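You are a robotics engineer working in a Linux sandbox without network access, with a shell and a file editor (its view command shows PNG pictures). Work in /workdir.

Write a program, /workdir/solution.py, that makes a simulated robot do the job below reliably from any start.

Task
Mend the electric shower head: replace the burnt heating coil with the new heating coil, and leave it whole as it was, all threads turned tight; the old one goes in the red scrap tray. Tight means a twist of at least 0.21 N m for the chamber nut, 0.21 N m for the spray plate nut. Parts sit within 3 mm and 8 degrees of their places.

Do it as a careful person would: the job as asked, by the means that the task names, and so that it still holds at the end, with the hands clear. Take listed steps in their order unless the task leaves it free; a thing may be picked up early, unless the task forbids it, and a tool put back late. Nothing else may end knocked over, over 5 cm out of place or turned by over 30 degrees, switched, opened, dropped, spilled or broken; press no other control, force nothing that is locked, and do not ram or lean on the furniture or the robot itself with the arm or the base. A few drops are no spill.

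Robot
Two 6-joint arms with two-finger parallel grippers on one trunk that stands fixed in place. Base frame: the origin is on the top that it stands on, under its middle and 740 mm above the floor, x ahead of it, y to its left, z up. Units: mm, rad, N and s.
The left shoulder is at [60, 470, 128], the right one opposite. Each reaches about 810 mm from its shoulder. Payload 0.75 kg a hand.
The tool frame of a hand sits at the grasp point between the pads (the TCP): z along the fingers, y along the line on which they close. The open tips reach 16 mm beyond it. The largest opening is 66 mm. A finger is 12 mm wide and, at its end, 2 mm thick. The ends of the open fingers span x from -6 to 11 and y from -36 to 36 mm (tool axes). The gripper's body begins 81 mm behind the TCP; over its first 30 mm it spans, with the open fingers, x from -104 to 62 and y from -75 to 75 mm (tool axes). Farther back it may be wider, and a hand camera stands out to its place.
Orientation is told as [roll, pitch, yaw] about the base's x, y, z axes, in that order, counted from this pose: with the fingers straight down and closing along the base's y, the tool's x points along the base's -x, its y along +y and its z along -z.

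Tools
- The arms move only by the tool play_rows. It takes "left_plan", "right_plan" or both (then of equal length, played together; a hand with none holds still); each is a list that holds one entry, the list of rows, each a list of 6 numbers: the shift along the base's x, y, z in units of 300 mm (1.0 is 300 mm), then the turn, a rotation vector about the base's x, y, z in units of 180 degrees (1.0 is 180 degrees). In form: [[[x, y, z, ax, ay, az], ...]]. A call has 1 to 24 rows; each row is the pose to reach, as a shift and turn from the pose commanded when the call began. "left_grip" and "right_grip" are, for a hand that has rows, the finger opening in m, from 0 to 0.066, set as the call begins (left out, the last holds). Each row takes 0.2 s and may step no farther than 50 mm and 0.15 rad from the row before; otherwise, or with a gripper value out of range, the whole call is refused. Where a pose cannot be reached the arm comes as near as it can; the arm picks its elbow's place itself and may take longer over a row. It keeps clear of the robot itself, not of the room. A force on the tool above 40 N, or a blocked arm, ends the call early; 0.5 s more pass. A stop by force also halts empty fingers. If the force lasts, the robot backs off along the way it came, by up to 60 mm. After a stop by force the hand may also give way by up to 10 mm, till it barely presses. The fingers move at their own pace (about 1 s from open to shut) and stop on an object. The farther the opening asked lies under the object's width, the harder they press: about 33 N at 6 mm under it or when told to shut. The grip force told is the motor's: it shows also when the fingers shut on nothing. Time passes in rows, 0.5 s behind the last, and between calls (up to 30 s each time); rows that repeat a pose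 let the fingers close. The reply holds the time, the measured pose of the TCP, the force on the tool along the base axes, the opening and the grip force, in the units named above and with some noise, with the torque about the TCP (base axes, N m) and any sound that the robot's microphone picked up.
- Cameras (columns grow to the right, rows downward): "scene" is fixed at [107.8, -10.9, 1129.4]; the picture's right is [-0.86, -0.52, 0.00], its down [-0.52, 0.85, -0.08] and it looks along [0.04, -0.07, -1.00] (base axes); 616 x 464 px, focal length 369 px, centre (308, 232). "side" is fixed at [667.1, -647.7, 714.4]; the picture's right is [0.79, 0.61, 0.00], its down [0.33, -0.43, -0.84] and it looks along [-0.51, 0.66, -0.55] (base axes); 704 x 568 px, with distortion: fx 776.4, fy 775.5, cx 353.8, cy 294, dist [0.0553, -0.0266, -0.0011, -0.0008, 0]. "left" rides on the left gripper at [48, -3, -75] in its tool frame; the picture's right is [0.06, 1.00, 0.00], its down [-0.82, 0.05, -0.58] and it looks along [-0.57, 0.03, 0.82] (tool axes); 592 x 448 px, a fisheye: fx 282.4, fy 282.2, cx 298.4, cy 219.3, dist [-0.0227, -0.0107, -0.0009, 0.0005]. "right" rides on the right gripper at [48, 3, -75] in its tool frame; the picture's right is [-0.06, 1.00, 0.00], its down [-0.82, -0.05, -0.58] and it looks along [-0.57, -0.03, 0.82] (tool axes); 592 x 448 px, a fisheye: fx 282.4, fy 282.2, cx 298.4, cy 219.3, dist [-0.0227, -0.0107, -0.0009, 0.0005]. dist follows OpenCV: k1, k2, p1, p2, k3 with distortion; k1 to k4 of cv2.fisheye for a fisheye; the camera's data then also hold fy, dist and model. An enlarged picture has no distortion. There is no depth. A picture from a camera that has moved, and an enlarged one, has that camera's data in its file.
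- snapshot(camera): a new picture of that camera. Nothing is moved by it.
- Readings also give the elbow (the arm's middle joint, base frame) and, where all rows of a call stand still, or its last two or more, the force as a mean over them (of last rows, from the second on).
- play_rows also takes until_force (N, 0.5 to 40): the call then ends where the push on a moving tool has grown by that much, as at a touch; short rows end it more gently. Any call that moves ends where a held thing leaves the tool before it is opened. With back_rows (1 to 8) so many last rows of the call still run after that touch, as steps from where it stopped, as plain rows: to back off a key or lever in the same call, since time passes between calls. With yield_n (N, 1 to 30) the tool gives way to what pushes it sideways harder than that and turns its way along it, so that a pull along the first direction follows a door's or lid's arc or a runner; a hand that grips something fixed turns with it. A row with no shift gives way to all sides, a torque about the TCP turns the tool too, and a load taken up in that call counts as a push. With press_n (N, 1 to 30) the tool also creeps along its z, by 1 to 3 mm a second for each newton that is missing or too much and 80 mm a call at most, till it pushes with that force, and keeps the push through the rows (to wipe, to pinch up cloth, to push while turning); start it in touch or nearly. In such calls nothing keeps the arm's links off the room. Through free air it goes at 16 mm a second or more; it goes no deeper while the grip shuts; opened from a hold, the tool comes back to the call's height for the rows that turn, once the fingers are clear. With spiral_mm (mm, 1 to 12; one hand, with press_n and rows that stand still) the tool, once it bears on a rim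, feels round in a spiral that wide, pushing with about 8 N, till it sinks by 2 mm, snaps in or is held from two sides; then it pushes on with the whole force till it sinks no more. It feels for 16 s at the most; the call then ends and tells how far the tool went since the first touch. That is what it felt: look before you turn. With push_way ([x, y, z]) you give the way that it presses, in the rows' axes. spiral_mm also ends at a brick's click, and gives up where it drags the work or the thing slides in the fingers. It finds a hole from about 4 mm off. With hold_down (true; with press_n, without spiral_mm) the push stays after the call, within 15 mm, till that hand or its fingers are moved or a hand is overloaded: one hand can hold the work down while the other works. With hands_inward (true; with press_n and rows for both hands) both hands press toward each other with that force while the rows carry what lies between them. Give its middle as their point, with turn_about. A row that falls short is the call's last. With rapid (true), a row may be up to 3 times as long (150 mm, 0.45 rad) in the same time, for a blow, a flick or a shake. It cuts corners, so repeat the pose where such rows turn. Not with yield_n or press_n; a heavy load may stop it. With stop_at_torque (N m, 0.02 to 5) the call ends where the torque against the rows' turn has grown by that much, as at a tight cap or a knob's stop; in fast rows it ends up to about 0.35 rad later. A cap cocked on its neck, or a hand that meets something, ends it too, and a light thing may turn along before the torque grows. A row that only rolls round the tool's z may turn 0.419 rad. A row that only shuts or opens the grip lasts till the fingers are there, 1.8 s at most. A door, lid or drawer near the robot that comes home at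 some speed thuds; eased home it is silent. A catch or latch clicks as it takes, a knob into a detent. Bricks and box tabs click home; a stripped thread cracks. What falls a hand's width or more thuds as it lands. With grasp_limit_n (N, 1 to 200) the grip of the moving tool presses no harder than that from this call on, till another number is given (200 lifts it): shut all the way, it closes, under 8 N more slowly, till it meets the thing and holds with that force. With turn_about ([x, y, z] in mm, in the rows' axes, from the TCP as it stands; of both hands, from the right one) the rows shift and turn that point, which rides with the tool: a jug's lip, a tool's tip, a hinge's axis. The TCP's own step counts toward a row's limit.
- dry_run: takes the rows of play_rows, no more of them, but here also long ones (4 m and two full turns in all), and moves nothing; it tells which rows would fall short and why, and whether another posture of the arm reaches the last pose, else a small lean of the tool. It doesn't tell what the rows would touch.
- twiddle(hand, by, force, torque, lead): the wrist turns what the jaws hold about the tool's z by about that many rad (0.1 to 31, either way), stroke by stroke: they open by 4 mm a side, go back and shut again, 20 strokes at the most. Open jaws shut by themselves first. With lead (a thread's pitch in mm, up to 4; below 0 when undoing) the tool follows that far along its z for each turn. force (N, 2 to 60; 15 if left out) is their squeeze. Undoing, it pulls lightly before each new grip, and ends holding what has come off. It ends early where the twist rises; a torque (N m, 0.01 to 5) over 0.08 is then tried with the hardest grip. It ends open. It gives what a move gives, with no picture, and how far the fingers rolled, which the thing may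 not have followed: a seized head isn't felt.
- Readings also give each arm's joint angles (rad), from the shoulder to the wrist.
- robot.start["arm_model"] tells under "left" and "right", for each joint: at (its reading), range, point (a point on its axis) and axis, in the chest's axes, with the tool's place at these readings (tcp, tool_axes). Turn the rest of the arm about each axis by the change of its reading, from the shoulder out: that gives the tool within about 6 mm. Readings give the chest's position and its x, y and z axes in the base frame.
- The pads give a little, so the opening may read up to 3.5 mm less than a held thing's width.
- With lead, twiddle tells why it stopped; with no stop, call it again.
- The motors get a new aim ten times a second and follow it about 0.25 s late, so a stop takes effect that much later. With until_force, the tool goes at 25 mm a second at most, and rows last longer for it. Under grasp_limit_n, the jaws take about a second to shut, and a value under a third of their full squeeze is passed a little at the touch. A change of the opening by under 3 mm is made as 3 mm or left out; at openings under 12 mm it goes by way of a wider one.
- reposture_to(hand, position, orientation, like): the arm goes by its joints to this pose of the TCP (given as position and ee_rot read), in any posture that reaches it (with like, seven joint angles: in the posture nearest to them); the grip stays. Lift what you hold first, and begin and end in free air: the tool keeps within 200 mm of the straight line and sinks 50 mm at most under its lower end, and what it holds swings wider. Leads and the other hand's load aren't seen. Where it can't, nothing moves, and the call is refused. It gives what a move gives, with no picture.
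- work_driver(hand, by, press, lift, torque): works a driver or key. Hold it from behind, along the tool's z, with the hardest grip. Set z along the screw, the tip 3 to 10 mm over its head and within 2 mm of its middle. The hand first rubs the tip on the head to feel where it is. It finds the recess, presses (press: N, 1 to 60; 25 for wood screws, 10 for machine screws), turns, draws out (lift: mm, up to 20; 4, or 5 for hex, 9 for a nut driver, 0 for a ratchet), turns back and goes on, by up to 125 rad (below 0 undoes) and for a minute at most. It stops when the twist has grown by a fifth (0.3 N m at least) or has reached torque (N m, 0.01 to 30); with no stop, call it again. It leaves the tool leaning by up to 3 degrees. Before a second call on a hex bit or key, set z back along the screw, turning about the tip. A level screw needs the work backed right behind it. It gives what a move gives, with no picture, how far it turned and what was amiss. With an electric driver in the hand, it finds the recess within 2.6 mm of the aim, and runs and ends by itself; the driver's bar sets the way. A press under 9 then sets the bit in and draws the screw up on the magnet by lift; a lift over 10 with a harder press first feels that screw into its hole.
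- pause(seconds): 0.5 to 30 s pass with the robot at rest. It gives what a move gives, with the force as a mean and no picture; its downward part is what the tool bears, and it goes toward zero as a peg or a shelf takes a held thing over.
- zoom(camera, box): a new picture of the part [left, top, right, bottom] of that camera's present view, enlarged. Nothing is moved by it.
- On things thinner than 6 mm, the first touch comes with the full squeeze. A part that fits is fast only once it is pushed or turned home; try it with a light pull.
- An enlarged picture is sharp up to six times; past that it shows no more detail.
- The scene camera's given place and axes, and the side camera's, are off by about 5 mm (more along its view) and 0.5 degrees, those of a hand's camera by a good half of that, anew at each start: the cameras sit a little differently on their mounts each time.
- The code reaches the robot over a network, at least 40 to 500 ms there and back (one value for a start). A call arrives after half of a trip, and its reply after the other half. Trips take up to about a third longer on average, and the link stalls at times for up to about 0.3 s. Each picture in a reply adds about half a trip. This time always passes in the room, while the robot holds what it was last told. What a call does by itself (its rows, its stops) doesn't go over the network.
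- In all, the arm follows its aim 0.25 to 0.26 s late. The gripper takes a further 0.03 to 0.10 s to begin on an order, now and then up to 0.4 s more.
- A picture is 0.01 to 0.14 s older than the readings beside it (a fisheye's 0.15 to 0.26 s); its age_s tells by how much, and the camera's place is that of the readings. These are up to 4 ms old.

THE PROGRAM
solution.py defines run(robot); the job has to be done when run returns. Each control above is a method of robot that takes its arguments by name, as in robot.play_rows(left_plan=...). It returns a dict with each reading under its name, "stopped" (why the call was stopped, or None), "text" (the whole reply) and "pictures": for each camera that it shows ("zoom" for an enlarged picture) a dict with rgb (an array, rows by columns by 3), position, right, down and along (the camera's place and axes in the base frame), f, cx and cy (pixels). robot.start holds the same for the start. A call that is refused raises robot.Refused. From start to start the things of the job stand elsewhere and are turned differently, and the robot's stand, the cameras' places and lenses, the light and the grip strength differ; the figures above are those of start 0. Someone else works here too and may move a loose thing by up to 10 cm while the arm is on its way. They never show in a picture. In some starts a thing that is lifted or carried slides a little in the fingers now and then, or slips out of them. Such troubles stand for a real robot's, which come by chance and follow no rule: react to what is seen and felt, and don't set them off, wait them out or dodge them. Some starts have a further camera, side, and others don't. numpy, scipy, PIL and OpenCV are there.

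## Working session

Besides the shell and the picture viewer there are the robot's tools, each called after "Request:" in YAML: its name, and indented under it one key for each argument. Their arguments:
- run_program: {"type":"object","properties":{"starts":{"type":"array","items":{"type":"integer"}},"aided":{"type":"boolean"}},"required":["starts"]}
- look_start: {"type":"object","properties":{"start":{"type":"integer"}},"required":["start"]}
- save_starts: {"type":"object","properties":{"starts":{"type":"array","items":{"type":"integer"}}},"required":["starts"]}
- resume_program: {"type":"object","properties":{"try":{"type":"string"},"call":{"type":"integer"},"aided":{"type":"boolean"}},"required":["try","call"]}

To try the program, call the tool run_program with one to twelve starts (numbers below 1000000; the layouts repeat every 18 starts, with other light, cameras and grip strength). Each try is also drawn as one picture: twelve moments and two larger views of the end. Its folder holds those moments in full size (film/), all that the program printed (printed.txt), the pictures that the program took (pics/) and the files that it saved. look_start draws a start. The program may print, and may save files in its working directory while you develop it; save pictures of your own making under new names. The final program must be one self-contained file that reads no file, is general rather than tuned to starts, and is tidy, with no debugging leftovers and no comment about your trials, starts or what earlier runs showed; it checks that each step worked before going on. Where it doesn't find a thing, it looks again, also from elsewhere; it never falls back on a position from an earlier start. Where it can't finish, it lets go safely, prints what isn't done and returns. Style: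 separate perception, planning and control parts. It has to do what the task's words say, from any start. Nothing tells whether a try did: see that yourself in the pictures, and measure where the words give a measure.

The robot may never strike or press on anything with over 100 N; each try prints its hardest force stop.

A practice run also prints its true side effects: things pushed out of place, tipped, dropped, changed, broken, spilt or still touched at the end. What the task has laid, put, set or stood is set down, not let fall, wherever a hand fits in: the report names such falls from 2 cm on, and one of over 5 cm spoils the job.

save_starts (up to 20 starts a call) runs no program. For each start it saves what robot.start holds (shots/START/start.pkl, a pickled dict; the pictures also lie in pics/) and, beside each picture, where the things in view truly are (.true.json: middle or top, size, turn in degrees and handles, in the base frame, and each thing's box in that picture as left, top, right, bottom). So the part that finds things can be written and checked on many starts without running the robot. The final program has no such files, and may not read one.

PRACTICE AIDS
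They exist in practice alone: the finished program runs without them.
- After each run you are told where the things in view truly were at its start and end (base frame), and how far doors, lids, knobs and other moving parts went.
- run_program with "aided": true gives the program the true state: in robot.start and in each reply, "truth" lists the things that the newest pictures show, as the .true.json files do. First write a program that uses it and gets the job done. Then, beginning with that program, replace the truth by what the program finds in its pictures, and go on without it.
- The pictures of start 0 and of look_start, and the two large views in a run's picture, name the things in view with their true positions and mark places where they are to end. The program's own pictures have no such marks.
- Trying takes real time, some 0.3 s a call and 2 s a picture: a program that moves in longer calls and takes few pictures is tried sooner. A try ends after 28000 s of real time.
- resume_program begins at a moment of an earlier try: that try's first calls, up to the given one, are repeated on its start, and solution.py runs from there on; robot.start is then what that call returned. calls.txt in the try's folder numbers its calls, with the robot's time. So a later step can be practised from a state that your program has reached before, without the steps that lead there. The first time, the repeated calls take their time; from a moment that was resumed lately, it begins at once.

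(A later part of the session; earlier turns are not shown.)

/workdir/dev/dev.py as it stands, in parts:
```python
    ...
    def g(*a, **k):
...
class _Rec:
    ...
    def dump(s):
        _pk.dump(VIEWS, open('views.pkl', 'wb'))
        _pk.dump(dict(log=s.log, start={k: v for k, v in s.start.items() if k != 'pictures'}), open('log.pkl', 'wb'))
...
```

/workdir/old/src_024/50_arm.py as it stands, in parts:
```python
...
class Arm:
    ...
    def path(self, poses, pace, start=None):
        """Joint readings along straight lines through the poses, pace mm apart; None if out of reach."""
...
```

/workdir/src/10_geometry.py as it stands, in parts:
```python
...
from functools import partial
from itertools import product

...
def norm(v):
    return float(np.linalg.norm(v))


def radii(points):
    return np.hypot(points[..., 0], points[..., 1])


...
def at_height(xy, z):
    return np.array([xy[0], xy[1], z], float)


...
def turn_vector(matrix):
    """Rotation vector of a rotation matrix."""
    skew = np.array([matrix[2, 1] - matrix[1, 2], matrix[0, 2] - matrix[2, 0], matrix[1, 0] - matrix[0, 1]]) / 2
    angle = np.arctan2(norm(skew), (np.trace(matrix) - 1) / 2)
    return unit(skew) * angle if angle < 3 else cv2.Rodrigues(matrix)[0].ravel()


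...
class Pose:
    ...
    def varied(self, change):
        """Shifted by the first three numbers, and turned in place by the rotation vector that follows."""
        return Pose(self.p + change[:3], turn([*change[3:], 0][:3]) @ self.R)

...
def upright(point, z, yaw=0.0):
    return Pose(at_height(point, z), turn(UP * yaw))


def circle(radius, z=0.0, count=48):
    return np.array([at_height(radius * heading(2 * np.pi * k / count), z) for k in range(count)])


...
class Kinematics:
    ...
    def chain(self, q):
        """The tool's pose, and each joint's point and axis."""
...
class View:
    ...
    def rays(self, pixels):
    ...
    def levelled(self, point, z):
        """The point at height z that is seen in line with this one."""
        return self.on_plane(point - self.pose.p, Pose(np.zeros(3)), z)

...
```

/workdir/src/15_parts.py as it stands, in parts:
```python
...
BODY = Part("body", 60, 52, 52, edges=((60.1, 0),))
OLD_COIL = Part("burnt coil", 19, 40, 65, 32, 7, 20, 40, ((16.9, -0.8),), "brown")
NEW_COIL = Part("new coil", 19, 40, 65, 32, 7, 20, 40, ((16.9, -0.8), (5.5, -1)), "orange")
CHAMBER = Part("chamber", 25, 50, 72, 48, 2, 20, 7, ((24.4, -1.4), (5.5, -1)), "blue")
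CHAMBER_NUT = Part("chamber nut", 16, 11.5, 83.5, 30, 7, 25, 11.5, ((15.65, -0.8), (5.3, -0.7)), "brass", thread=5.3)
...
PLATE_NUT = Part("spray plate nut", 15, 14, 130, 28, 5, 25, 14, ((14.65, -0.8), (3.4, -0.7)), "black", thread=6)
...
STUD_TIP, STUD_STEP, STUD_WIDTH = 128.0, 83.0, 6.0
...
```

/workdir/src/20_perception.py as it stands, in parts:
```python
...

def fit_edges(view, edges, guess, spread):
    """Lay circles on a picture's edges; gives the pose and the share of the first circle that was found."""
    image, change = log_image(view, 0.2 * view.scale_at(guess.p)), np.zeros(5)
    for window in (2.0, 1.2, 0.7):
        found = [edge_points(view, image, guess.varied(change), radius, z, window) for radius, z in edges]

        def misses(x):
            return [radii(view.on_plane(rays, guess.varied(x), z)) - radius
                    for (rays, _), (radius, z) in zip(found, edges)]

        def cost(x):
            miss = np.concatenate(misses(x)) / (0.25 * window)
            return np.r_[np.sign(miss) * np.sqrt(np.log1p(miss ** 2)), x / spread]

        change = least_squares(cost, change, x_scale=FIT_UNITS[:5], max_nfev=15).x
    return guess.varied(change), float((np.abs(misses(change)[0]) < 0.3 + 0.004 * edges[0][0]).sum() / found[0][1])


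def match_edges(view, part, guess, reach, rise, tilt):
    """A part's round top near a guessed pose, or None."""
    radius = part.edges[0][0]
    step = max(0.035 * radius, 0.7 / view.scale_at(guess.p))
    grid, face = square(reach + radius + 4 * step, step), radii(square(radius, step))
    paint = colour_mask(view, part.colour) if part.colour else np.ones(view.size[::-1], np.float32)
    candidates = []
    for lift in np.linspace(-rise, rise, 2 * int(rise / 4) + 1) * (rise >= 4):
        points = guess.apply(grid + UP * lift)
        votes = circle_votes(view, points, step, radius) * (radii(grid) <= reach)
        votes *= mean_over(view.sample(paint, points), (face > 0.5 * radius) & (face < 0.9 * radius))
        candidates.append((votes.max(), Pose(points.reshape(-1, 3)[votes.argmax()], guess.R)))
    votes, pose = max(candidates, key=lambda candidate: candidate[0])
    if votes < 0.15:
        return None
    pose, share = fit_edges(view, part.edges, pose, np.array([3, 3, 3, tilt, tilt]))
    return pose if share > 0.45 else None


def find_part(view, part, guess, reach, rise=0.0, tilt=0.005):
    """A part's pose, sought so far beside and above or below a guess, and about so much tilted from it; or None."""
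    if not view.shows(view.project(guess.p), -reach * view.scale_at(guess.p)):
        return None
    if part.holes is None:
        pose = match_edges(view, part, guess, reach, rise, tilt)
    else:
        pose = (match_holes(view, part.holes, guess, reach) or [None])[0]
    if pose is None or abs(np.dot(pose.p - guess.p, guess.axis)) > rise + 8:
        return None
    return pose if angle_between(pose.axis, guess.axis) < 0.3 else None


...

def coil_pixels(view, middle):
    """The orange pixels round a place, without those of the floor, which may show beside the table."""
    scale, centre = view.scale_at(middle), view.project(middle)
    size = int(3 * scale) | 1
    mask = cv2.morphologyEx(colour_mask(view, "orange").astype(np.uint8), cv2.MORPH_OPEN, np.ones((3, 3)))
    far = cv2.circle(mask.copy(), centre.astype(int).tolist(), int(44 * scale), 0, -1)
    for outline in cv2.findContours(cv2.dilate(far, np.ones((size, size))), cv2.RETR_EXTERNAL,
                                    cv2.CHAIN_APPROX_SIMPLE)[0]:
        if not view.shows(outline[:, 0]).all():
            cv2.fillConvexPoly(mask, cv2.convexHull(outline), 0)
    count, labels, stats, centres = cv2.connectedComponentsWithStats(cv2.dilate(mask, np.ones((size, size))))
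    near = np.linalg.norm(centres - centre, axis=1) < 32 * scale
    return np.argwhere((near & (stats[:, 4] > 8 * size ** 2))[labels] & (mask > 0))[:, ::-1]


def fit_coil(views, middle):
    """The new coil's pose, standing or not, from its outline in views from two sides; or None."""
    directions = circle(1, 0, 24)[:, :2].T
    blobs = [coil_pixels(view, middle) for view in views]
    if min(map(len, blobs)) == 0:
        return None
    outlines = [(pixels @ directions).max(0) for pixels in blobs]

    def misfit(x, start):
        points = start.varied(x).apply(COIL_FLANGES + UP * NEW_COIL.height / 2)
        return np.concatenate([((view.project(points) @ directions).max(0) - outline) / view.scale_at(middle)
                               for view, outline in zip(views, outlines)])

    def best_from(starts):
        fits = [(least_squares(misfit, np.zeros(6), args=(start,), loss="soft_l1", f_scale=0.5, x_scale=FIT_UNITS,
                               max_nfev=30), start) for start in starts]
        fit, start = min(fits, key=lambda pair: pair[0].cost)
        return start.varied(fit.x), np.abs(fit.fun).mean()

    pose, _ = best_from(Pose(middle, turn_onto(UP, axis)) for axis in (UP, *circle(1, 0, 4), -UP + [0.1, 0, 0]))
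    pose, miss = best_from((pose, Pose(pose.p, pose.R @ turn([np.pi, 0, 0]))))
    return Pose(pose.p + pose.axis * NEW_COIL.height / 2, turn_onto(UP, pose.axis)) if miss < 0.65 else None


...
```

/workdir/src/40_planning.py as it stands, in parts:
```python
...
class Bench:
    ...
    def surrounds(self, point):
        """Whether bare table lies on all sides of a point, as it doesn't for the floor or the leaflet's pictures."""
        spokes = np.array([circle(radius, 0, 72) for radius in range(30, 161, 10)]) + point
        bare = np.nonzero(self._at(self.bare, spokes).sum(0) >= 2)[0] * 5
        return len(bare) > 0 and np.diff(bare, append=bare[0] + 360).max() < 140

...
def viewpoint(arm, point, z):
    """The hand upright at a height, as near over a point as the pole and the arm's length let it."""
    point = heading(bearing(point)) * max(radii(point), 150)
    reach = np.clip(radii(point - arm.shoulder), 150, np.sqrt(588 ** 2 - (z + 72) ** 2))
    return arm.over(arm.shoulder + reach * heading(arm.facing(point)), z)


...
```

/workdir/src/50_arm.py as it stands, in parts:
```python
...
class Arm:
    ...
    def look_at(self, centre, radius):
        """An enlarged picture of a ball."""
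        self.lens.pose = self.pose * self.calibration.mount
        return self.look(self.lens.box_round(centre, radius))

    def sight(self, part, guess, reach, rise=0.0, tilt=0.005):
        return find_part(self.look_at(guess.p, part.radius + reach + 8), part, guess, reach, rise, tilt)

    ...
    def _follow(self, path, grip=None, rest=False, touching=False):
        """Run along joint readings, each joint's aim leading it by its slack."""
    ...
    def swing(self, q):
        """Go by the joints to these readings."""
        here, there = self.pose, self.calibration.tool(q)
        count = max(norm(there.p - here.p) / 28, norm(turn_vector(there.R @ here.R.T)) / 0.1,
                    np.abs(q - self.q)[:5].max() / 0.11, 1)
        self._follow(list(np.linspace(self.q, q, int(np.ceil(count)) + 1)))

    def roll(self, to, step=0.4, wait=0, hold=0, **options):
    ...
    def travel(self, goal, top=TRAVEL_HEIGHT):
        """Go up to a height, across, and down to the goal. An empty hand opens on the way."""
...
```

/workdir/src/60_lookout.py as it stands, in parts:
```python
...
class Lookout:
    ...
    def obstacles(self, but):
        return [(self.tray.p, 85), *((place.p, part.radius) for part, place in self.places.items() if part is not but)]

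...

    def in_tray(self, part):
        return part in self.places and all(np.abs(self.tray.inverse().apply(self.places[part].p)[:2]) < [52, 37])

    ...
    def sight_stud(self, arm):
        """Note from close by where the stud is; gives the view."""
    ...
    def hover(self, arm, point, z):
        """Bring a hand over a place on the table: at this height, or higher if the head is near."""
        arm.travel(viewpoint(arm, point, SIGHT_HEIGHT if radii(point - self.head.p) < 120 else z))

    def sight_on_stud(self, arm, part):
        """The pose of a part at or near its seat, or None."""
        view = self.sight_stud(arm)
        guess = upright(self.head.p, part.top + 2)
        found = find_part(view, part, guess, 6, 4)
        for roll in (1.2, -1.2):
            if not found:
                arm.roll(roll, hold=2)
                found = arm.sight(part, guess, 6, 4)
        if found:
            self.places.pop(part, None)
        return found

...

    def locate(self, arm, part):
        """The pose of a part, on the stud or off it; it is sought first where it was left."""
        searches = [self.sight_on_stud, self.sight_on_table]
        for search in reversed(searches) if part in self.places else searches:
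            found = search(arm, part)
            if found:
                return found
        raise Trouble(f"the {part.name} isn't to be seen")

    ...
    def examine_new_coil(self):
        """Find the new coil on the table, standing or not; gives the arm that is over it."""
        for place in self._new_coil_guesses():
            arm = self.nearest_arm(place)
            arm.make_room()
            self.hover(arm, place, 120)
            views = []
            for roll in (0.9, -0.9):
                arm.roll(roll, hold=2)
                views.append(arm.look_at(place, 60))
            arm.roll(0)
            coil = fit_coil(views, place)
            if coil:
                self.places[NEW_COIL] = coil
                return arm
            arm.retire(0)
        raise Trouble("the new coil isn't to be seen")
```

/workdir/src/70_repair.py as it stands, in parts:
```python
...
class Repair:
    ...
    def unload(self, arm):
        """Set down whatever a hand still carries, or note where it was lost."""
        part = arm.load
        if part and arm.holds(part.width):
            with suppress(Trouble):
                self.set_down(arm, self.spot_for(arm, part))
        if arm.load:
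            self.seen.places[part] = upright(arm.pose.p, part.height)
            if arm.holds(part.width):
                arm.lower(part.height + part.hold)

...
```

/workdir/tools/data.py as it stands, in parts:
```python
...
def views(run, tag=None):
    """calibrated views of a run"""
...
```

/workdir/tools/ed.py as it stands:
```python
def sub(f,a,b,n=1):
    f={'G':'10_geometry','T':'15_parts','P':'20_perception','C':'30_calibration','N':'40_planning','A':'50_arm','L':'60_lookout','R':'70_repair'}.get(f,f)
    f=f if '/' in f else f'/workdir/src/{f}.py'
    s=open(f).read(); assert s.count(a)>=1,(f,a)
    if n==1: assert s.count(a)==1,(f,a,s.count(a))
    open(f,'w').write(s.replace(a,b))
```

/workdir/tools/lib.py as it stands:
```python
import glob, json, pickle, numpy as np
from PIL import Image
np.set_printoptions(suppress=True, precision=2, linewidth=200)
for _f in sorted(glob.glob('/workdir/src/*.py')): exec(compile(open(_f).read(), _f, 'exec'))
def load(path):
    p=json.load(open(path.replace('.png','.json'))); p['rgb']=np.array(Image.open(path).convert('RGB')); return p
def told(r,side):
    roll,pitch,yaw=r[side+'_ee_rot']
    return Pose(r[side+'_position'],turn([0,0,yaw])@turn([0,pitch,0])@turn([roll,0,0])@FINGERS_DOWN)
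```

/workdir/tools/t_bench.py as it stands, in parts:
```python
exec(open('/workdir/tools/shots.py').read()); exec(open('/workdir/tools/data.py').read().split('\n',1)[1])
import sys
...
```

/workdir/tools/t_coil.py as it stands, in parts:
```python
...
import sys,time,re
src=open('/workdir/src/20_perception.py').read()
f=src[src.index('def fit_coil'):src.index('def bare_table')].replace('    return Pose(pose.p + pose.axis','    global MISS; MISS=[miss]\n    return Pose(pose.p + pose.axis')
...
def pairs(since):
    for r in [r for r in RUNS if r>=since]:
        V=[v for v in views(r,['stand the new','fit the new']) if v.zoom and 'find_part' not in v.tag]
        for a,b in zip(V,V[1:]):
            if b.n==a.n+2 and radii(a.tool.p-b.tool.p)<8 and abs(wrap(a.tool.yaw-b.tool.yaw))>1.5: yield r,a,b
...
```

```bash
cd /workdir; cat > tools/t_share.py <<'E'
exec(open('/workdir/tools/data.py').read())
import sys,re
src=open('/workdir/src/20_perception.py').read()
f=src[src.index('def fit_edges'):src.index('def find_part')]
f=f.replace("    return guess.varied(change), ","    global SH; SH=[float((np.abs(m) < 0.3 + 0.004 * e[0]).sum() / n[1]) for m,e,n in zip(misses(change),edges,found)]\n    return guess.varied(change), ").replace("    if votes < 0.15:","    global VO; VO=votes\n    if votes < 0.15:")
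exec(f)
P={p.name:p for p in (BODY,OLD_COIL,NEW_COIL,CHAMBER,CHAMBER_NUT,PLATE_NUT)}
out=[]
for r in sys.argv[1:]:
    V={v.n:v for v in views(r)}
    for l in open(f'/workdir/runs/{r}/trace.txt'):
        m=re.match(r'\[(\d+) \S+ +find_part\(view ([a-z ]+) <(\S+) (\S+) (\S+) y(\S+) t(\S+)> ([^)]*)\)( = <(\S+) (\S+) (\S+))?',l)
        if not m or m[2] not in P or m[2]=='body' or int(m[1]) not in V: continue
        v=V[int(m[1])]; part=P[m[2]]; a=[float(x) for x in m[8].split()]; g=upright([float(m[3]),float(m[4])],float(m[5]))
        SH=None;VO=0; p=find_part(v,part,g,*a)
        kind='hand' if v.opening<60 else 'stud' if 'stud' in v.tag or g.p[2]>60 else 'table'
        out.append((part.name,kind,r,v.n,p is not None,m[9] is not None,VO,*(SH or [0,0])[:2],0)[:9])
pickle.dump(out,open('/tmp/share.pkl','wb'))
import collections
G=collections.defaultdict(list)
for o in out: G[o[:2]].append(o)
for k,os_ in sorted(G.items()):
    ok=[o for o in os_ if o[4]]; A=np.array([o[6:9] for o in ok])
    print(k,len(ok),'/',len(os_),'votes',np.sort(A[:,0])[:4],'outer',np.sort(A[:,1])[:4],'inner',np.sort(A[:,2])[:6], 'med',np.median(A,0))
    for o in os_:
        if not o[4] or o[7]<0.65 or o[6]<0.3 or o[4]!=o[5]: print('      ',o[2:6],np.array(o[6:]))
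E
python3 tools/t_share.py $(cd runs; ls -d 028*)
```

```text
('burnt coil', 'stud') 20 / 20 votes [0.4  0.41 0.42 0.43] outer [0.86 0.9  0.9  0.9 ] inner [0. 0. 0. 0. 0. 0.] med [0.66 0.95 0.  ]
('burnt coil', 'table') 10 / 10 votes [0.91 0.92 0.93 0.93] outer [0.89 0.95 0.95 0.98] inner [0. 0. 0. 0. 0. 0.] med [0.95 0.99 0.  ]
('chamber', 'hand') 10 / 10 votes [0.25 0.75 0.76 0.77] outer [0.7  0.93 0.94 0.95] inner [0.15 0.41 0.44 0.44 0.44 0.48] med [0.78 0.96 0.46]
       ('028_start8', 471, True, True) [0.25 0.7  0.15]
('chamber', 'stud') 20 / 20 votes [0.37 0.4  0.7  0.71] outer [0.94 0.95 0.96 0.96] inner [0.41 0.52 0.59 0.63 0.67 0.7 ] med [0.75 0.98 0.74]
('chamber', 'table') 20 / 20 votes [0.42 0.42 0.83 0.85] outer [0.81 0.92 0.95 0.95] inner [0.15 0.3  0.37 0.37 0.41 0.41] med [0.9  0.97 0.52]
('chamber nut', 'hand') 9 / 9 votes [0.76 0.8  0.81 0.81] outer [0.91 0.91 0.92 0.94] inner [0.88 1.   1.   1.   1.   1.  ] med [0.81 0.94 1.  ]
('chamber nut', 'stud') 72 / 72 votes [0.79 0.81 0.82 0.82] outer [0.94 0.94 0.94 0.94] inner [0.35 0.35 0.38 0.38 0.38 0.42] med [0.85 0.97 0.6 ]
('chamber nut', 'table') 26 / 30 votes [0.2  0.26 0.38 0.39] outer [0.47 0.49 0.59 0.6 ] inner [0.27 0.35 0.35 0.42 0.5  0.5 ] med [0.91 0.95 0.69]
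       ('028_start8', 274, True, True) [0.26 0.6  0.35]
       ('028_start8', 489, True, True) [0.39 0.47 0.27]
       ('028_start8', 492, True, True) [0.51 0.64 0.42]
       ('028_start8', 494, True, True) [0.39 0.64 0.35]
       ('028_start8', 523, False, False) [0.39 0.45 0.46]
       ('028_start8', 526, True, True) [0.51 0.59 0.5 ]
       ('028_start8', 528, False, False) [0.4  0.45 0.5 ]
       ('028_start8', 531, False, False) [0.02 0.   0.  ]
       ('028_start8', 533, False, False) [0.02 0.   0.  ]
       ('028_start8', 535, True, True) [0.2  0.78 0.69]
       ('028_start8', 560, True, True) [0.41 0.49 0.5 ]
       ('028_start8', 586, True, True) [0.38 0.6  0.5 ]
('new coil', 'hand') 10 / 10 votes [0.43 0.59 0.79 0.81] outer [0.8  0.81 0.87 0.88] inner [0.56 0.63 0.81 0.93 0.93 0.96] med [0.82 0.92 0.94]
('new coil', 'stud') 10 / 10 votes [0.73 0.75 0.76 0.76] outer [0.9  0.9  0.93 0.95] inner [0.44 0.48 0.48 0.52 0.56 0.59] med [0.77 0.95 0.57]
('new coil', 'table') 10 / 10 votes [0.87 0.89 0.89 0.9 ] outer [0.85 0.96 0.98 0.99] inner [0.56 0.56 0.63 0.67 0.7  0.7 ] med [0.91 0.99 0.7 ]
('spray plate nut', 'hand') 9 / 9 votes [0.67 0.71 0.72 0.72] outer [0.9  0.92 0.93 0.96] inner [0.58 0.67 0.71 0.71 0.71 0.75] med [0.74 0.96 0.71]
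('spray plate nut', 'stud') 87 / 87 votes [0.89 0.89 0.89 0.89] outer [0.97 0.97 0.97 0.97] inner [0.08 0.12 0.21 0.21 0.21 0.25] med [0.93 1.   0.42]
('spray plate nut', 'table') 19 / 19 votes [0.82 0.84 0.84 0.84] outer [0.73 0.86 0.88 0.89] inner [0.33 0.38 0.38 0.42 0.42 0.46] med [0.85 0.95 0.5 ]
```

```bash
cd /workdir; python3 - <<'E'
import sys; sys.path.insert(0,'tools')
from ed import sub
sub('P','''    if votes < 0.15:
        return None
    pose, share = fit_edges(view, part.edges, pose, np.array([3, 3, 3, tilt, tilt]))
    return pose if share > 0.45 else None
''','''    least_votes, least_share = (0.15, 0.45) if part is BODY else (0.23, 0.66)
    if votes < least_votes:
        return None
    pose, share = fit_edges(view, part.edges, pose, np.array([3, 3, 3, tilt, tilt]))
    return pose if share > least_share else None
''')
sub('P','''    """The orange pixels round a place, without those of the floor, which may show beside the table."""''',
'''    """The orange pixels round a place, without those of the floor, which may show beside the table; or None if
    they are as dull as the burnt coil."""''')
sub('P','''    return np.argwhere((near & (stats[:, 4] > 8 * size ** 2))[labels] & (mask > 0))[:, ::-1]
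''','''    blob = (near & (stats[:, 4] > 8 * size ** 2))[labels] & (mask > 0)
    return np.argwhere(blob)[:, ::-1] if blob.any() and np.percentile(np.ptp(view.rgb[blob], axis=1), 75) > 85 else None
''')
sub('P','''    if min(map(len, blobs)) == 0:''','''    if any(blob is None for blob in blobs):''')
sub('G','from itertools import product','from itertools import chain, product')
s=open('src/60_lookout.py').read()
a=s.index('    def sight_on_stud'); b=s.index('    def locate')
s=s[:a]+'''    @staticmethod
    def _rolled_views(arm, centre, radius, rolls=(1.2, -1.2)):
        for roll in rolls:
            arm.roll(roll, hold=2)
            yield arm.look_at(centre, radius)

    def sight_on_stud(self, arm, part):
        """The pose of a part that is near its seat, or is caught on the stud's step; or None."""
        tops = sorted({part.top + 2, max(part.top + 2, STUD_STEP + part.mouth)})
        for view in chain([self.sight_stud(arm)], self._rolled_views(arm, at_height(self.head.p, 90), 68)):
            for top in tops:
                found = find_part(view, part, upright(self.head.p, top), 6, 4)
                if found:
                    self.places.pop(part, None)
                    return found
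        return None

    def _guesses(self, arm, part):
        """Where a part may stand on the table: where it was left, or wherever wider looks show the like of it."""
        if part in self.places:
            yield self.places[part]
        middle = self.places.get(part, self.head).p
        for point in (middle, *filter(self.bench.surrounds, middle + circle(130, 0, 6))):
            arm.travel(viewpoint(arm, point, 200))
            found = arm.sight(part, upright(point, part.height), 130, 4)
            if found and self.bench.surrounds(found.p):
                if all(radii(found.p - other) > 25 for other, _ in self.obstacles(part)[1:]):
                    yield found

    def sight_on_table(self, arm, part):
        """The pose of a part that stands upright off the head, or None. Two views have to agree on a new place."""
        for guess in self._guesses(arm, part):
            self.hover(arm, guess.p, max(85, guess.p[2] + part.hold + 45))
            expected, radius = [self.places[part]] if part in self.places else [], part.radius + 26
            for view in chain([arm.look_at(guess.p, radius)], self._rolled_views(arm, guess.p, radius)):
                found = find_part(view, part, upright(guess.p, guess.p[2]), 18, 4)
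                if found and radii(found.p - self.head.p) > BODY.radius:
                    if any(norm(found.p - place.p) < 6 for place in expected):
                        self.places[part] = found
                        return found
                    expected.append(found)
        return None

'''+s[b:]
open('src/60_lookout.py','w').write(s)
sub('L','''            views = []
            for roll in (0.9, -0.9):
                arm.roll(roll, hold=2)
                views.append(arm.look_at(place, 60))
            arm.roll(0)
''','''            views = list(self._rolled_views(arm, place, 60, (0.9, -0.9)))
            arm.roll(0)
''')
sub('R','''        if arm.load:
            self.seen.places[part] = upright(arm.pose.p, part.height)
            if''','''        if arm.load:
            self.seen.note_lost(part, arm.pose.p)
            if''')
sub('L','''    def in_tray(self, part):''','''    def note_lost(self, part, point):
        """A part has left the hand at a point: it is to be sought on the stud, or on the table below."""
        self.places.pop(part, None)
        if radii(point - self.head.p) > 30:
            self.places[part] = upright(point, part.height)

    def in_tray(self, part):''')
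sub('A','''        count = max(norm(there.p - here.p) / 28, norm(turn_vector(there.R @ here.R.T)) / 0.1,
                    np.abs(q - self.q)[:5].max() / 0.11, 1)
        self._follow(list(np.linspace(self.q, q, int(np.ceil(count)) + 1)))
''','''        step = 1 / max(norm(there.p - here.p) / 28, norm(turn_vector(there.R @ here.R.T)) / 0.1,
                       np.abs(q - self.q)[:5].max() / 0.11, 1)
        straight_wrist = self.q[4] / (self.q[4] - q[4]) if self.q[4] * q[4] < 0 else 0  # no row may end there
        shares = [0, *np.arange((straight_wrist + step / 2) % step, 1, step), 1]
        self._follow([self.q + share * (q - self.q) for share in shares])
''')
E
cat >> tools/t_coil.py <<'E'
E
cat > /tmp/t.py <<'E'
import sys; sys.argv=['x','999']
exec(open('/workdir/tools/t_coil.py').read())
src=open('/workdir/src/20_perception.py').read()
exec(src[src.index('def coil_pixels'):src.index('def fit_coil')].replace('> 85','> 0'))
o=[]
for r,a,b in pairs('026'):
    m=a.levelled(a.pose.p+a.rays(a.size/2),20)
    for v in (a,b):
        p=coil_pixels(v,m)
        if p is not None: o.append((int(np.percentile(np.ptp(v.rgb[p[:,1],p[:,0]],axis=1),75)),r[1:],v.n))
print(sorted(o)[:22],sorted(o)[-1])
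E
python3 /tmp/t.py
```

```text
[(43, '28_start8', 377), (44, '28_start8', 396), (45, '28_start8', 379), (50, '28_start8', 398), (120, '28_start11', 339), (127, '26_start4', 94), (127, '28_start16', 328), (129, '26_start1', 87), (129, '26_start34', 92), (129, '28_start10', 92), (132, '26_start1', 89), (132, '26_start6', 91), (133, '28_start16', 81), (133, '28_start16', 330), (136, '28_start11', 104), (136, '28_start15', 80), (137, '26_start6', 106), (137, '28_start15', 320), (138, '26_start4', 96), (139, '28_start15', 82), (139, '28_start8', 83), (140, '26_start13', 82)] (200, '26_start14', 79)
```

```bash
cd /workdir; cat dev/mock.py
```

```text
"""mock.py start [fault ...]: a crude kinematic stand-in for the robot, with perception from the true state."""
import sys, os, glob, json, pickle, numpy as np
S = int(sys.argv[1]); FAULTS = sys.argv[2:]
os.makedirs(f'/tmp/mock/{S}', exist_ok=True); os.chdir(f'/tmp/mock/{S}')
for f in glob.glob('state_*'): os.remove(f)
for _f in sorted(glob.glob('/workdir/src/*.py')): exec(compile(open(_f).read(), _f, 'exec'))
rng = np.random.default_rng(S)
START = pickle.load(open(f'/workdir/shots/{S}/start.pkl', 'rb')); TR = {}
for f in glob.glob(f'/workdir/shots/{S}/pics/*.true.json'):
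    d = json.load(open(f))
    for t in (d if isinstance(d, list) else d.get('things', d.get('truth', []))): TR[t['name']] = t
t = TR['shower head body']; b = np.radians(t['yaw'] + 90)
class W:
    head = upright(np.array(t['centre']) - 23 * heading(b), 0, b); home = head
    on = {p: p.top for p in (*COVERS, OLD_COIL)}  # top heights on the stud
    off = {}; held = {}; fast = True; tight = {}
    tray = upright(TR['red scrap tray']['centre'], 0, np.radians(TR['red scrap tray']['yaw'] + 90 * (TR['red scrap tray']['size'][1] > TR['red scrap tray']['size'][0])))
t = TR['new heating coil']; ax = turn(heading(np.radians(t['yaw'])) * np.radians(t['tilt'])) @ UP
W.off[NEW_COIL] = Pose(np.array(t['centre']) + 20 * ax, turn_onto(UP, ax))
def pose_of(part):
    if part is BODY: return W.head * upright([0, 0], 52)
    if part in W.on: return W.head * upright([0, 0], W.on[part])
    if part in W.off: return W.off[part]
    for a in R.arms.values():
        if a.part is part: return a.pose * a.rel
def box(x, y, z, n=(3, 3, 3)): return np.stack(np.meshgrid(*[np.linspace(*r, k) for r, k in zip((x, y, z), n)]), -1).reshape(-1, 3)
HAND = np.vstack([box((-30, 30), (-75, 75), (-111, -81), (3, 9, 2)), box((-112, -61), (-25, 25), (-135, -96)), box((36, 60), (-14, 14), (-87, -63)), box((-40, 40), (-35, 35), (-200, -111), (3, 3, 4))])
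class MArm:
    def __init__(s, side):
        s.side = side; s.k = Kinematics(START['arm_model'][side], np.array(START['chest position'])); s.q = s.k.zero.copy(); s.aim = s.q - Arm.SLACK.mean(0)
        s.width = s.order = 66.0; s.part = None; s.grips = None; s.twist = 0; s.mount = s.k.home.inverse() * View(START['pictures'][side]).pose; s.pose = s.k.forward(s.q); s.pulls = 0
    def points(s):
        _, P, _ = s.k.chain(s.q)
        return s.pose.apply(HAND), np.vstack([np.linspace(P[1], P[2], 8), np.linspace(P[2], P[4], 8)])
class Refused(Exception): pass
GAPS = {}
def note(what, gap):
    if gap < GAPS.get(what, (1e9,))[0]: GAPS[what] = (round(float(gap)), REC.n, REC.task)
def cyl(points, c, r, top): return np.maximum(radii(points - c) - r, points[:, 2] - top).min()
def clearances(a):
    hand, links = a.points(); oh, ol = R.arms['left' if a.side == 'right' else 'right'].points()
    tips = a.pose.apply(box((-6, 6), (-a.width / 2 - 3, a.width / 2 + 3), (-60, 14), (2, 2, 4)))
    if REC.n % 1: return
    note('hand-pole', cyl(hand, np.zeros(3), 22, 1200)); note('hand-table', hand[:, 2].min()); note('tips-table', tips[:, 2].min())
    note('hand-hand', cKDTree(oh).query(np.vstack([hand, tips]))[0].min()); note('hand-links', cKDTree(ol).query(hand)[0].min() - 35)
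    note('hand-head', min(cyl(hand, W.head.p, 60, W.on.get(PLATE, W.on.get(BOWL, 52))), cyl(hand, W.head.p, 15, 130)))
    for p, x in W.off.items():
        note('hand-parked', cyl(hand, x.p, p.radius, x.p[2]))
        if radii(a.pose.p - x.p) > 30: note('tips-parked', cyl(tips, x.p, p.radius, x.p[2]))
        if isinstance(a.part, Part): note('load-parked', max(radii(pose_of(a.part).p - x.p) - p.radius - a.part.radius, pose_of(a.part).p[2] - a.part.height - x.p[2]))
        if a.grips == 'head': note('head-parked', radii(W.head.p - x.p) - 60 - p.radius); note('pipe-parked', radii(W.head.apply([106, 0, 0]) - x.p) - 13 - p.radius)
    if a.grips == 'head':
        for l in (0, 80, 106): note('carried-pole', radii(W.head.apply([l, 0, 0])) - (60 if l == 0 else 13) - 35)
    if radii(a.pose.p - W.head.p) > 75 and a.grips != 'pipe': note('tips-head', cyl(tips, W.head.p, 60, W.on.get(PLATE, W.on.get(BOWL, 52))))
    note('q5', abs(a.q[4]) if a.pose.p[2] < 100 else 9); note('q6 margin*100', 100 * (3.05 - abs(a.q[5])))
class Robot:
    Refused = Refused; start = START
    def __init__(s): s.arms = {x: MArm(x) for x in ('left', 'right')}; s.t = 0; s.n = 0
    def reply(s, **k):
        r = dict(stopped=None, text='', time_s=s.t, pictures={}); s.t += 0.8; s.n += 1
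        for x, a in s.arms.items():
            M = a.pose.R @ FINGERS_DOWN
            r.update({x + '_position': a.pose.p.round(1).tolist(), x + '_ee_rot': np.round([np.arctan2(M[2, 1], M[2, 2]), -np.arcsin(M[2, 0]), np.arctan2(M[1, 0], M[0, 0])], 3).tolist(), x + '_force': [0, 0, 0],
                      x + '_joint angles': np.insert(a.q * a.k.signs, 2, 0).round(3).tolist(), x + '_width': a.width, x + '_ft_torque': (a.twist * a.pose.axis).tolist()})
        return {**r, **k}
    def release(s, a):
        if a.grips == 'head': W.head = upright(W.head.p, 0, W.head.yaw)
        if a.part:
            p, x = a.part, pose_of(a.part); a.part = None
            if radii(x.p - W.head.p) < 5 and x.p[2] - p.mouth < STUD_TIP: W.on[p] = p.top + p.thread + (p is NEW_COIL); say('  (mock) on the stud', p.name, 'falls %.0f' % (x.p[2] - W.on[p]))
            else:
                ax = UP if x.tilt < 0.6 else unit(at_height(x.axis, 0)); mid = x.apply([0, 0, -p.height / 2]); floor = 4 * (radii(mid - W.tray.p) < 50)
                z = floor + (p.height / 2 if ax is UP else p.radius); W.off[p] = Pose(at_height(mid, z) + ax * p.height / 2, turn_onto(UP, ax)); say('  (mock) on the table', p.name, 'falls %.0f tilt %.0f' % (mid[2] - z, np.degrees(x.tilt)))
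        a.grips = None
    def close(s, a):
        if a.grips or a.part: return
        p, a.width = a.pose.p, 0.0
        if norm(p - W.head.apply([96, 0, 36])) < 10: a.grips, a.width = 'pipe', 24
        elif radii(p - W.head.p) < 10 and a.pose.axis[2] > -0.5 and abs(p[2] - 117) < 8: a.grips, a.width = 'stud', 5
        elif radii(p - W.head.p) < 8 and W.on.get(PLATE_NUT, 0) and not any(o.grips == 'pipe' for o in s.arms.values()): a.grips, a.width, a.rel = 'head', 27, a.pose.inverse() * W.head
        else:
            for part in sorted([*W.on, *W.off], key=lambda part: -pose_of(part).p[2]):
                x = pose_of(part); local = x.inverse().apply(p)
                if radii(local) < 7 and -25 < local[2] < 14:
                    a.width = part.width - 1
                    if part in W.on and (part.thread and W.on[part] <= part.top + part.thread or part in (OLD_COIL, NEW_COIL) and W.fast): a.grips = part; a.z0 = a.k.forward(a.aim).p[2]
                    else: s.pick(a, part)
                    break
    def pick(s, a, part):
        a.rel = a.pose.inverse() * pose_of(part); a.part, a.grips = part, None; W.on.pop(part, None); W.off.pop(part, None)
    def go(s, a, aim, opts):
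        before, q0 = a.pose, a.q; a.aim = aim; a.q = np.clip(a.q, aim + Arm.SLACK[0], aim + Arm.SLACK[1]); a.pose = a.k.forward(a.q); a.twist = 0.05 * np.sign(a.q[5] - q0[5]) if abs(a.q[5] - q0[5]) > 0.003 else a.twist; out = {}
        if a.grips == 'head': W.head = a.pose * a.rel
        if isinstance(a.grips, Part) and a.grips.thread:
            n = a.grips; z = W.on[n] + (a.q[5] - q0[5]) / 2 / np.pi; W.on[n] = min(max(z, n.top), n.top + n.thread)
            if z < n.top - 0.001:
                W.tight[n] = min(W.tight.get(n, 0) + 0.05, 0.5); a.twist = -0.05 - W.tight[n]
                if 'stop_at_torque' in opts: out['stopped'] = 'the torque grew'
            if a.pose.p[2] > n.top + n.thread + n.hold + 6 and W.on[n] >= n.top + n.thread - 0.01: s.pick(a, n); a.rel = a.pose.inverse() * upright(W.head.p, a.pose.p[2] - n.hold)
        if a.grips is OLD_COIL and a.k.forward(aim).p[2] > a.z0 + 12: W.fast = False; out['heard'] = 'pop'
        if abs(a.width - 19) < 1 and NEW_COIL in W.on and not W.fast and a.k.forward(aim).p[2] < 65: W.fast = True; W.on[NEW_COIL] = 65; out['heard'] = 'snap'
        clearances(a)
        return out
    def play_rows(s, **k):
        out = {}
        for x, a in s.arms.items():
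            if x + '_plan' not in k: continue
            rows = k[x + '_plan'][0]; origin = last = a.k.forward(a.aim)
            assert 1 <= len(rows) <= 24; json.dumps(k)
            if x + '_grip' in k:
                a.order = k[x + '_grip'] * 1000
                if a.order < 1: s.close(a)
                else: s.release(a); a.width = a.order
            for i, r in enumerate(rows):
                P = Pose(origin.p + 300 * np.array(r[:3]), turn(np.pi * np.array(r[3:])) @ origin.R); v = turn_vector(P.R @ last.R.T)
                assert norm(P.p - last.p) <= 50 and (norm(v) <= 0.15 or norm(v) <= 0.419 and angle_between(P.axis, last.axis) < 1e-3 and norm(P.p - last.p) < 1), ('row too long', norm(P.p - last.p), norm(v))
                q = a.k.inverse(P, a.aim); last = P
                if not a.k.allows(q, -0.0): say('  (mock) OUT OF REACH', P.p, q); out['text'] = 'out of reach'; break
                if np.abs(q - a.aim).max() > 0.45: say('  (mock) JOINT JUMP', q - a.aim)
                out.update(s.go(a, q, k)); s.t += 0.2
                for f in FAULTS:
                    kind, _, n = f.partition('@')
                    if int(n) <= s.n and i == len(rows) // 2:
                        if kind == 'stop': out['stopped'] = 'force'
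                        elif kind == 'slip' and a.part: s.release(a); a.width = 0; out['stopped'] = 'the held thing has left'
                        elif kind == 'move' and W.off:
                            p = list(W.off)[rng.integers(len(W.off))]; W.off[p] = W.off[p].shifted(80 * heading(rng.uniform(-3, 3)))
                        elif kind == 'head': W.head = W.head.shifted(70 * heading(rng.uniform(-1, 1)))
                        else: continue
                        FAULTS.remove(f); say('  (mock) FAULT', f)
                if out.get('stopped'): a.aim = a.q; break
        return s.reply(**out)
    def dry_run(s, **k):
        for x, a in s.arms.items():
            if x + '_plan' not in k: continue
            origin = a.k.forward(a.aim); assert len(k[x + '_plan'][0]) <= 24
            for r in k[x + '_plan'][0]:
                P = Pose(origin.p + 300 * np.array(r[:3]), turn(np.pi * np.array(r[3:])) @ origin.R); H = P.apply(HAND)
                if norm(r[3:]) > 0.9: say('  (mock) LONG TURN', norm(r[3:]))
                if cyl(H, np.zeros(3), 22, 1200) < 0 or cyl(H, a.k.points[1], 85, 150) < 0: return dict(stopped=None, text='would fall short')
        return dict(stopped=None, text='every row is in reach')
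    def reposture_to(s, hand, position, orientation, like):
        a = s.arms[hand]; r, p, y = orientation
        s.go(a, a.k.inverse(Pose(position, turn([0, 0, y]) @ turn([0, p, 0]) @ turn([r, 0, 0]) @ FINGERS_DOWN), a.k.angles(like)), {}); s.t += 1
        return s.reply()
    def picture(s, camera):
        p = dict(START['pictures'][camera])
        if camera != 'scene': c = s.arms[camera].pose * s.arms[camera].mount; p.update(position=c.p, right=c.R[:, 0], down=c.R[:, 1], along=c.R[:, 2])
        return p
    def snapshot(s, camera): return dict(stopped=None, text='', pictures={camera: s.picture(camera)})
    def zoom(s, camera, box):
        assert 0 <= box[0] < box[2] <= 592 and 0 <= box[1] < box[3] <= 448, box
        p = s.picture(camera); p['model'] = 'fisheye'; k = min(6, 512 / max(box[2] - box[0], box[3] - box[1]))
        p.update(f=p['f'] * k, fy=p['fy'] * k, cx=(p['cx'] - box[0]) * k, cy=(p['cy'] - box[1]) * k, rgb=np.zeros((int((box[3] - box[1]) * k), int((box[2] - box[0]) * k), 3), np.uint8))
        return dict(stopped=None, text='', pictures={'zoom': p})
_vi = View.__init__
def _init(s, picture): _vi(s, picture); s.true = s.pose
View.__init__ = _init
def believed(view, x): return view.pose * view.true.inverse() * x
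def sees(view, p): return bool(view.shows(view.project(believed(view, Pose(p)).p)))
def covered(part): return part in W.on and any(W.on.get(p) for p in {CHAMBER_NUT: [BOWL], CHAMBER: [BOWL], BOWL: [PLATE]}.get(part, [CHAMBER] * (part in (OLD_COIL, NEW_COIL)))) or part is BODY and BOWL in W.on
def find_part(view, part, guess, reach, rise=0.0, tilt=0.005):
    x = pose_of(part)
    if covered(part) or not sees(view, x.p): return None
    x = believed(view, x)
    if radii(view.levelled(x.p, guess.p[2]) - guess.p) > reach + 1 or abs(x.p[2] - guess.p[2]) > rise + 8 or x.tilt > 0.3: return None
    return x.shifted(rng.normal(0, 0.2, 3))
def match_holes(view, holes, guess, reach):
    x = find_part(view, PLATE, guess, reach)
    if x: x = pose_of(PLATE); return x, holes.points, view.project(believed(view, x).apply(holes.points))
def find_tip(view, guess): return view.levelled(believed(view, upright(W.head.p, STUD_TIP)).p, STUD_TIP) if PLATE_NUT not in W.on else None
def find_heads(view, *a): return [W.head.p + rng.normal(0, 4, 3) * [1, 1, 0]] * sees(view, W.head.p)
def find_pipe(views, stud): return W.head.yaw if sees(views[0], W.head.apply([100, 0, 30])) else None
def find_tray(view, *a): return W.tray if all(sees(view, p) for p in W.tray.apply(circle(70, 25, 8))) else None
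def find_places(view, part, *a): return [at_height(W.off[part].apply([0, 0, -20]), 20)] if part in W.off and sees(view, W.off[part].p) else []
def fit_coil(views, middle): return W.off[NEW_COIL] if NEW_COIL in W.off and radii(W.off[NEW_COIL].apply([0, 0, -20]) - middle) < 30 else None
_bare = bare_table
def bare_table(view, points, step):
    if view.pose.p[2] > 900:
        return _bare(view, points, step) & (radii(points - W.head.p) > 70)
    return (np.abs(points[..., 0] - 115) < 175) & (np.abs(points[..., 1]) < 390) & (radii(points - W.head.p) > 70) & (radii(points - W.tray.p) > 85) & (radii(points - np.array(TR['spare coil board']['centre'])) > 75) & view.shows(view.project(points))
exec(compile(open('/workdir/dev/dev.py').read(), '/workdir/dev/dev.py', 'exec'))
exec(os.environ.get('SET', ''))
R = Robot(); run(R)
print(S, 'calls', REC.n, 't %.0f' % R.t, 'home miss %.0f' % radii(W.head.p - W.home.p), 'on', len(W.on), 'off', [p.name for p in W.off], 'tight', list(W.tight.values()))
print('   ', {k: v[:2] for k, v in GAPS.items() if v[0] < 15 and k not in ('q5',)})
```

```bash
cd /workdir; time (seq 0 17 | OMP_NUM_THREADS=1 xargs -P 2 -I{} sh -c 'python3 dev/mock.py {} > /tmp/mock_{}.txt 2>&1'); for s in $(seq 0 17); do tail -4 /tmp/mock_$s.txt | cut -c1-260; done
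```

```text
The shower head is mended.
0 calls 571 t 1139 home miss 1 on 6 off ['burnt coil'] tight [0.35, 0.35]
    {'tips-table': (3, 190), 'hand-hand': (9, 383), 'hand-head': (7, 308)}
The shower head is mended.
1 calls 574 t 1158 home miss 1 on 6 off ['burnt coil'] tight [0.35, 0.35]
    {'tips-table': (3, 122), 'hand-hand': (7, 386), 'hand-head': (8, 309)}
The shower head is mended.
2 calls 657 t 1322 home miss 1 on 6 off ['burnt coil'] tight [0.35, 0.35]
    {'hand-pole': (-8, 135), 'tips-table': (3, 204), 'hand-hand': (7, 468), 'hand-head': (8, 392)}
The shower head is mended.
3 calls 575 t 1167 home miss 0 on 6 off ['burnt coil'] tight [0.35, 0.35]
    {'hand-pole': (13, 26), 'tips-table': (3, 191), 'hand-hand': (7, 386), 'hand-head': (8, 309), 'load-parked': (14, 153)}
The shower head is mended.
4 calls 596 t 1202 home miss 0 on 6 off ['burnt coil'] tight [0.35, 0.35]
    {'hand-pole': (13, 78), 'tips-table': (3, 143), 'hand-hand': (7, 406), 'hand-head': (8, 331)}
KeyError: 'spare coil board'
5 calls 154 t 318 home miss 40 on 3 off ['new coil', 'spray plate nut', 'spray plate'] tight []
    {'tips-table': (3, 122)}
The shower head is mended.
6 calls 598 t 1189 home miss 1 on 6 off ['burnt coil'] tight [0.35, 0.35]
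    {'tips-table': (3, 216), 'hand-hand': (7, 410), 'hand-head': (8, 333)}
The shower head is mended.
7 calls 572 t 1151 home miss 0 on 6 off ['burnt coil'] tight [0.35, 0.35]
    {'tips-table': (3, 190), 'hand-hand': (9, 405), 'hand-head': (7, 309)}
The shower head is mended.
8 calls 597 t 1206 home miss 0 on 6 off ['burnt coil'] tight [0.35, 0.35]
    {'hand-pole': (12, 78), 'tips-table': (3, 214), 'hand-hand': (9, 408), 'hand-head': (8, 332)}
The shower head is mended.
9 calls 575 t 1160 home miss 0 on 6 off ['burnt coil'] tight [0.35, 0.35]
    {'tips-table': (3, 122), 'hand-hand': (9, 406), 'hand-head': (8, 310), 'hand-parked': (8, 225)}
The shower head is mended.
10 calls 575 t 1160 home miss 1 on 6 off ['burnt coil'] tight [0.35, 0.35]
    {'tips-table': (3, 192), 'hand-hand': (8, 387), 'hand-head': (8, 311)}
The shower head is mended.
11 calls 596 t 1201 home miss 1 on 6 off ['burnt coil'] tight [0.35, 0.35]
    {'tips-table': (3, 213), 'hand-hand': (6, 407), 'hand-head': (8, 331)}
The shower head is mended.
12 calls 574 t 1159 home miss 0 on 6 off ['burnt coil'] tight [0.35, 0.35]
    {'tips-table': (3, 192), 'hand-hand': (9, 406), 'hand-head': (8, 310)}
The shower head is mended.
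13 calls 572 t 1149 home miss 0 on 6 off ['burnt coil'] tight [0.35, 0.35]
    {'tips-table': (3, 190), 'hand-hand': (9, 384), 'hand-head': (13, 309)}
The shower head is mended.
14 calls 596 t 1208 home miss 0 on 6 off ['burnt coil'] tight [0.35, 0.35]
    {'hand-pole': (13, 25), 'tips-table': (3, 212), 'hand-hand': (7, 406), 'hand-head': (8, 330)}
The shower head is mended.
15 calls 574 t 1152 home miss 0 on 6 off ['burnt coil'] tight [0.35, 0.35]
    {'tips-table': (3, 122), 'hand-hand': (8, 385), 'hand-head': (8, 310)}
The shower head is mended.
16 calls 575 t 1170 home miss 1 on 6 off ['burnt coil'] tight [0.35, 0.35]
    {'tips-table': (3, 193), 'hand-hand': (8, 387), 'hand-head': (8, 310), 'load-parked': (14, 154)}
The shower head is mended.
17 calls 651 t 1304 home miss 0 on 6 off ['burnt coil'] tight [0.35, 0.35]
    {'hand-pole': (9, 131), 'tips-table': (3, 269), 'hand-hand': (8, 483), 'hand-head': (7, 387)}
real	1m21.233s
user	2m32.056s
sys	0m1.771s
```

```bash
cd /workdir; sed -i "s/np.array(TR\['spare coil board'\]\['centre'\])/np.array(TR.get('spare coil board', TR['new heating coil'])['centre'])/" dev/mock.py; grep -E "^\[(8[0-9]|9[0-9]|1[0-6][0-9]) " /tmp/mock/2/trace.txt | cut -c1-170 | head -60
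```

```text
[80 135s] fit_coil((view,view) [30.0 -317.0 20.0]) = <33.5 -297.3 16.0 y-11 t93.0>
[89 154s] free_spot(R 19 [30.0 -317.0 17.0] [159.9 10.3 0.0] (([234.0 -273.0 0.0],85)) 190) = [130.0 -136.0 0.0]
[93 164s] can_reach(R <30.6 -313.9 74.8 y-100 t0.0> <30.6 -313.9 19.8 y-100 t0.0>) = True
[94 164s] can_reach(R <130.0 -136.0 81.0 y168 t0.0> <130.0 -136.0 21.0 y168 t0.0>) = True
[96 169s] reach(R <30.6 -313.9 19.8 y-100 t0.0>) miss [-0.1 0.0 0.1]
[98 171s] clasp(R 32 20) R@<30.5 -313.8 19.9 y-100 t0.0> w31 
[102 183s]   (mock) on the table new coil falls -2 tilt 93
[103 184s] let_go(R) R@<130.1 -136.0 19.9 y168 t0.0> w66
[104 186s] let_go(L) L@<299.7 469.9 319.9 y180 t0.1> w66
[112 201s] fit_coil((view,view) [126.8 -135.4 18.1]) = <146.4 -139.6 19.0 y78 t90.0>
[120 218s] free_spot(R 19 [126.9 -135.5 19.0] [159.9 10.3 0.0] (([234.0 -273.0 0.0],85)) 190) = [130.0 -136.0 0.0]
[123 225s] can_reach(R <167.9 -144.1 61.1 y-12 t135.3> <130.0 -136.1 22.0 y-12 t135.3>) = True
[124 225s] can_reach(R <94.9 -128.6 74.1 y-12 t143.3> <130.0 -136.0 25.9 y-12 t143.3>) = True
[126 233s] reach(R <130.0 -136.1 22.0 y-12 t135.3>) miss [0.0 -0.0 0.0]
[128 235s] clasp(R 32 20) R@<130.0 -136.2 22.0 y-12 t135.3> w31 
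[132 246s]   (mock) on the table new coil falls 1 tilt 9
[133 247s] let_go(R) R@<129.9 -136.0 25.0 y-12 t143.3> w66
[134 249s] let_go(L) L@<299.7 469.9 319.9 y180 t0.1> w66
[142 264s] fit_coil((view,view) [132.4 -136.5 22.3]) = <132.3 -136.5 40.0 y0 t0.0>
[142 264s] free_spot(R 19 [132.3 -136.5 20.0] [159.9 10.3 0.0] .. 80) = [-14.0 -172.0 0.0]
[143 264s] can_reach(R <132.3 -136.5 102.0 y-102 t0.0> <132.3 -136.5 47.0 y-102 t0.0>) = True
[144 264s] can_reach(R <-14.0 -172.0 106.7 y-76 t0.0> <-14.0 -172.0 46.7 y-76 t0.0>) = True
[146 269s] reach(R <132.3 -136.5 47.0 y-102 t0.0>) miss [0.0 -0.0 0.0]
[148 271s] clasp(R 32 20) R@<132.3 -136.5 47.0 y-102 t0.0> w31 
[152 282s]   (mock) on the table new coil falls -1 tilt 0
[153 283s] let_go(R) R@<-14.0 -172.0 45.7 y-76 t0.0> w66
[154 285s] let_go(L) L@<299.7 469.9 319.9 y180 t0.1> w66
[161 293s] fit_coil((view,view) [-14.0 -172.0 19.7]) = <-14.1 -172.0 40.0 y0 t0.0>
[161 293s] ===== 3 take off the spray plate nut
[161 293s] let_go(L) L@<299.7 469.9 319.9 y180 t0.1> w66
[164 299s] find_part(view spray plate <159.9 10.3 116.0 y0 t0.0> 25) = <160.1 10.2 116.0 y-102 t0.0>
[165 299s] find_pipe((view) [160.1 10.2 0.0]) = -1.78
[169 312s] reach(R <140.5 -83.8 36.0 y-102 t120.0> across=1.5 height=2 tries=3) miss [0.1 -0.0 0.0]
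[169 312s] reach_from_side(R <140.5 -83.8 36.0 y-102 t120.0>) q[1.4 0.2 2.6 0.0 -0.7 0.0]
```

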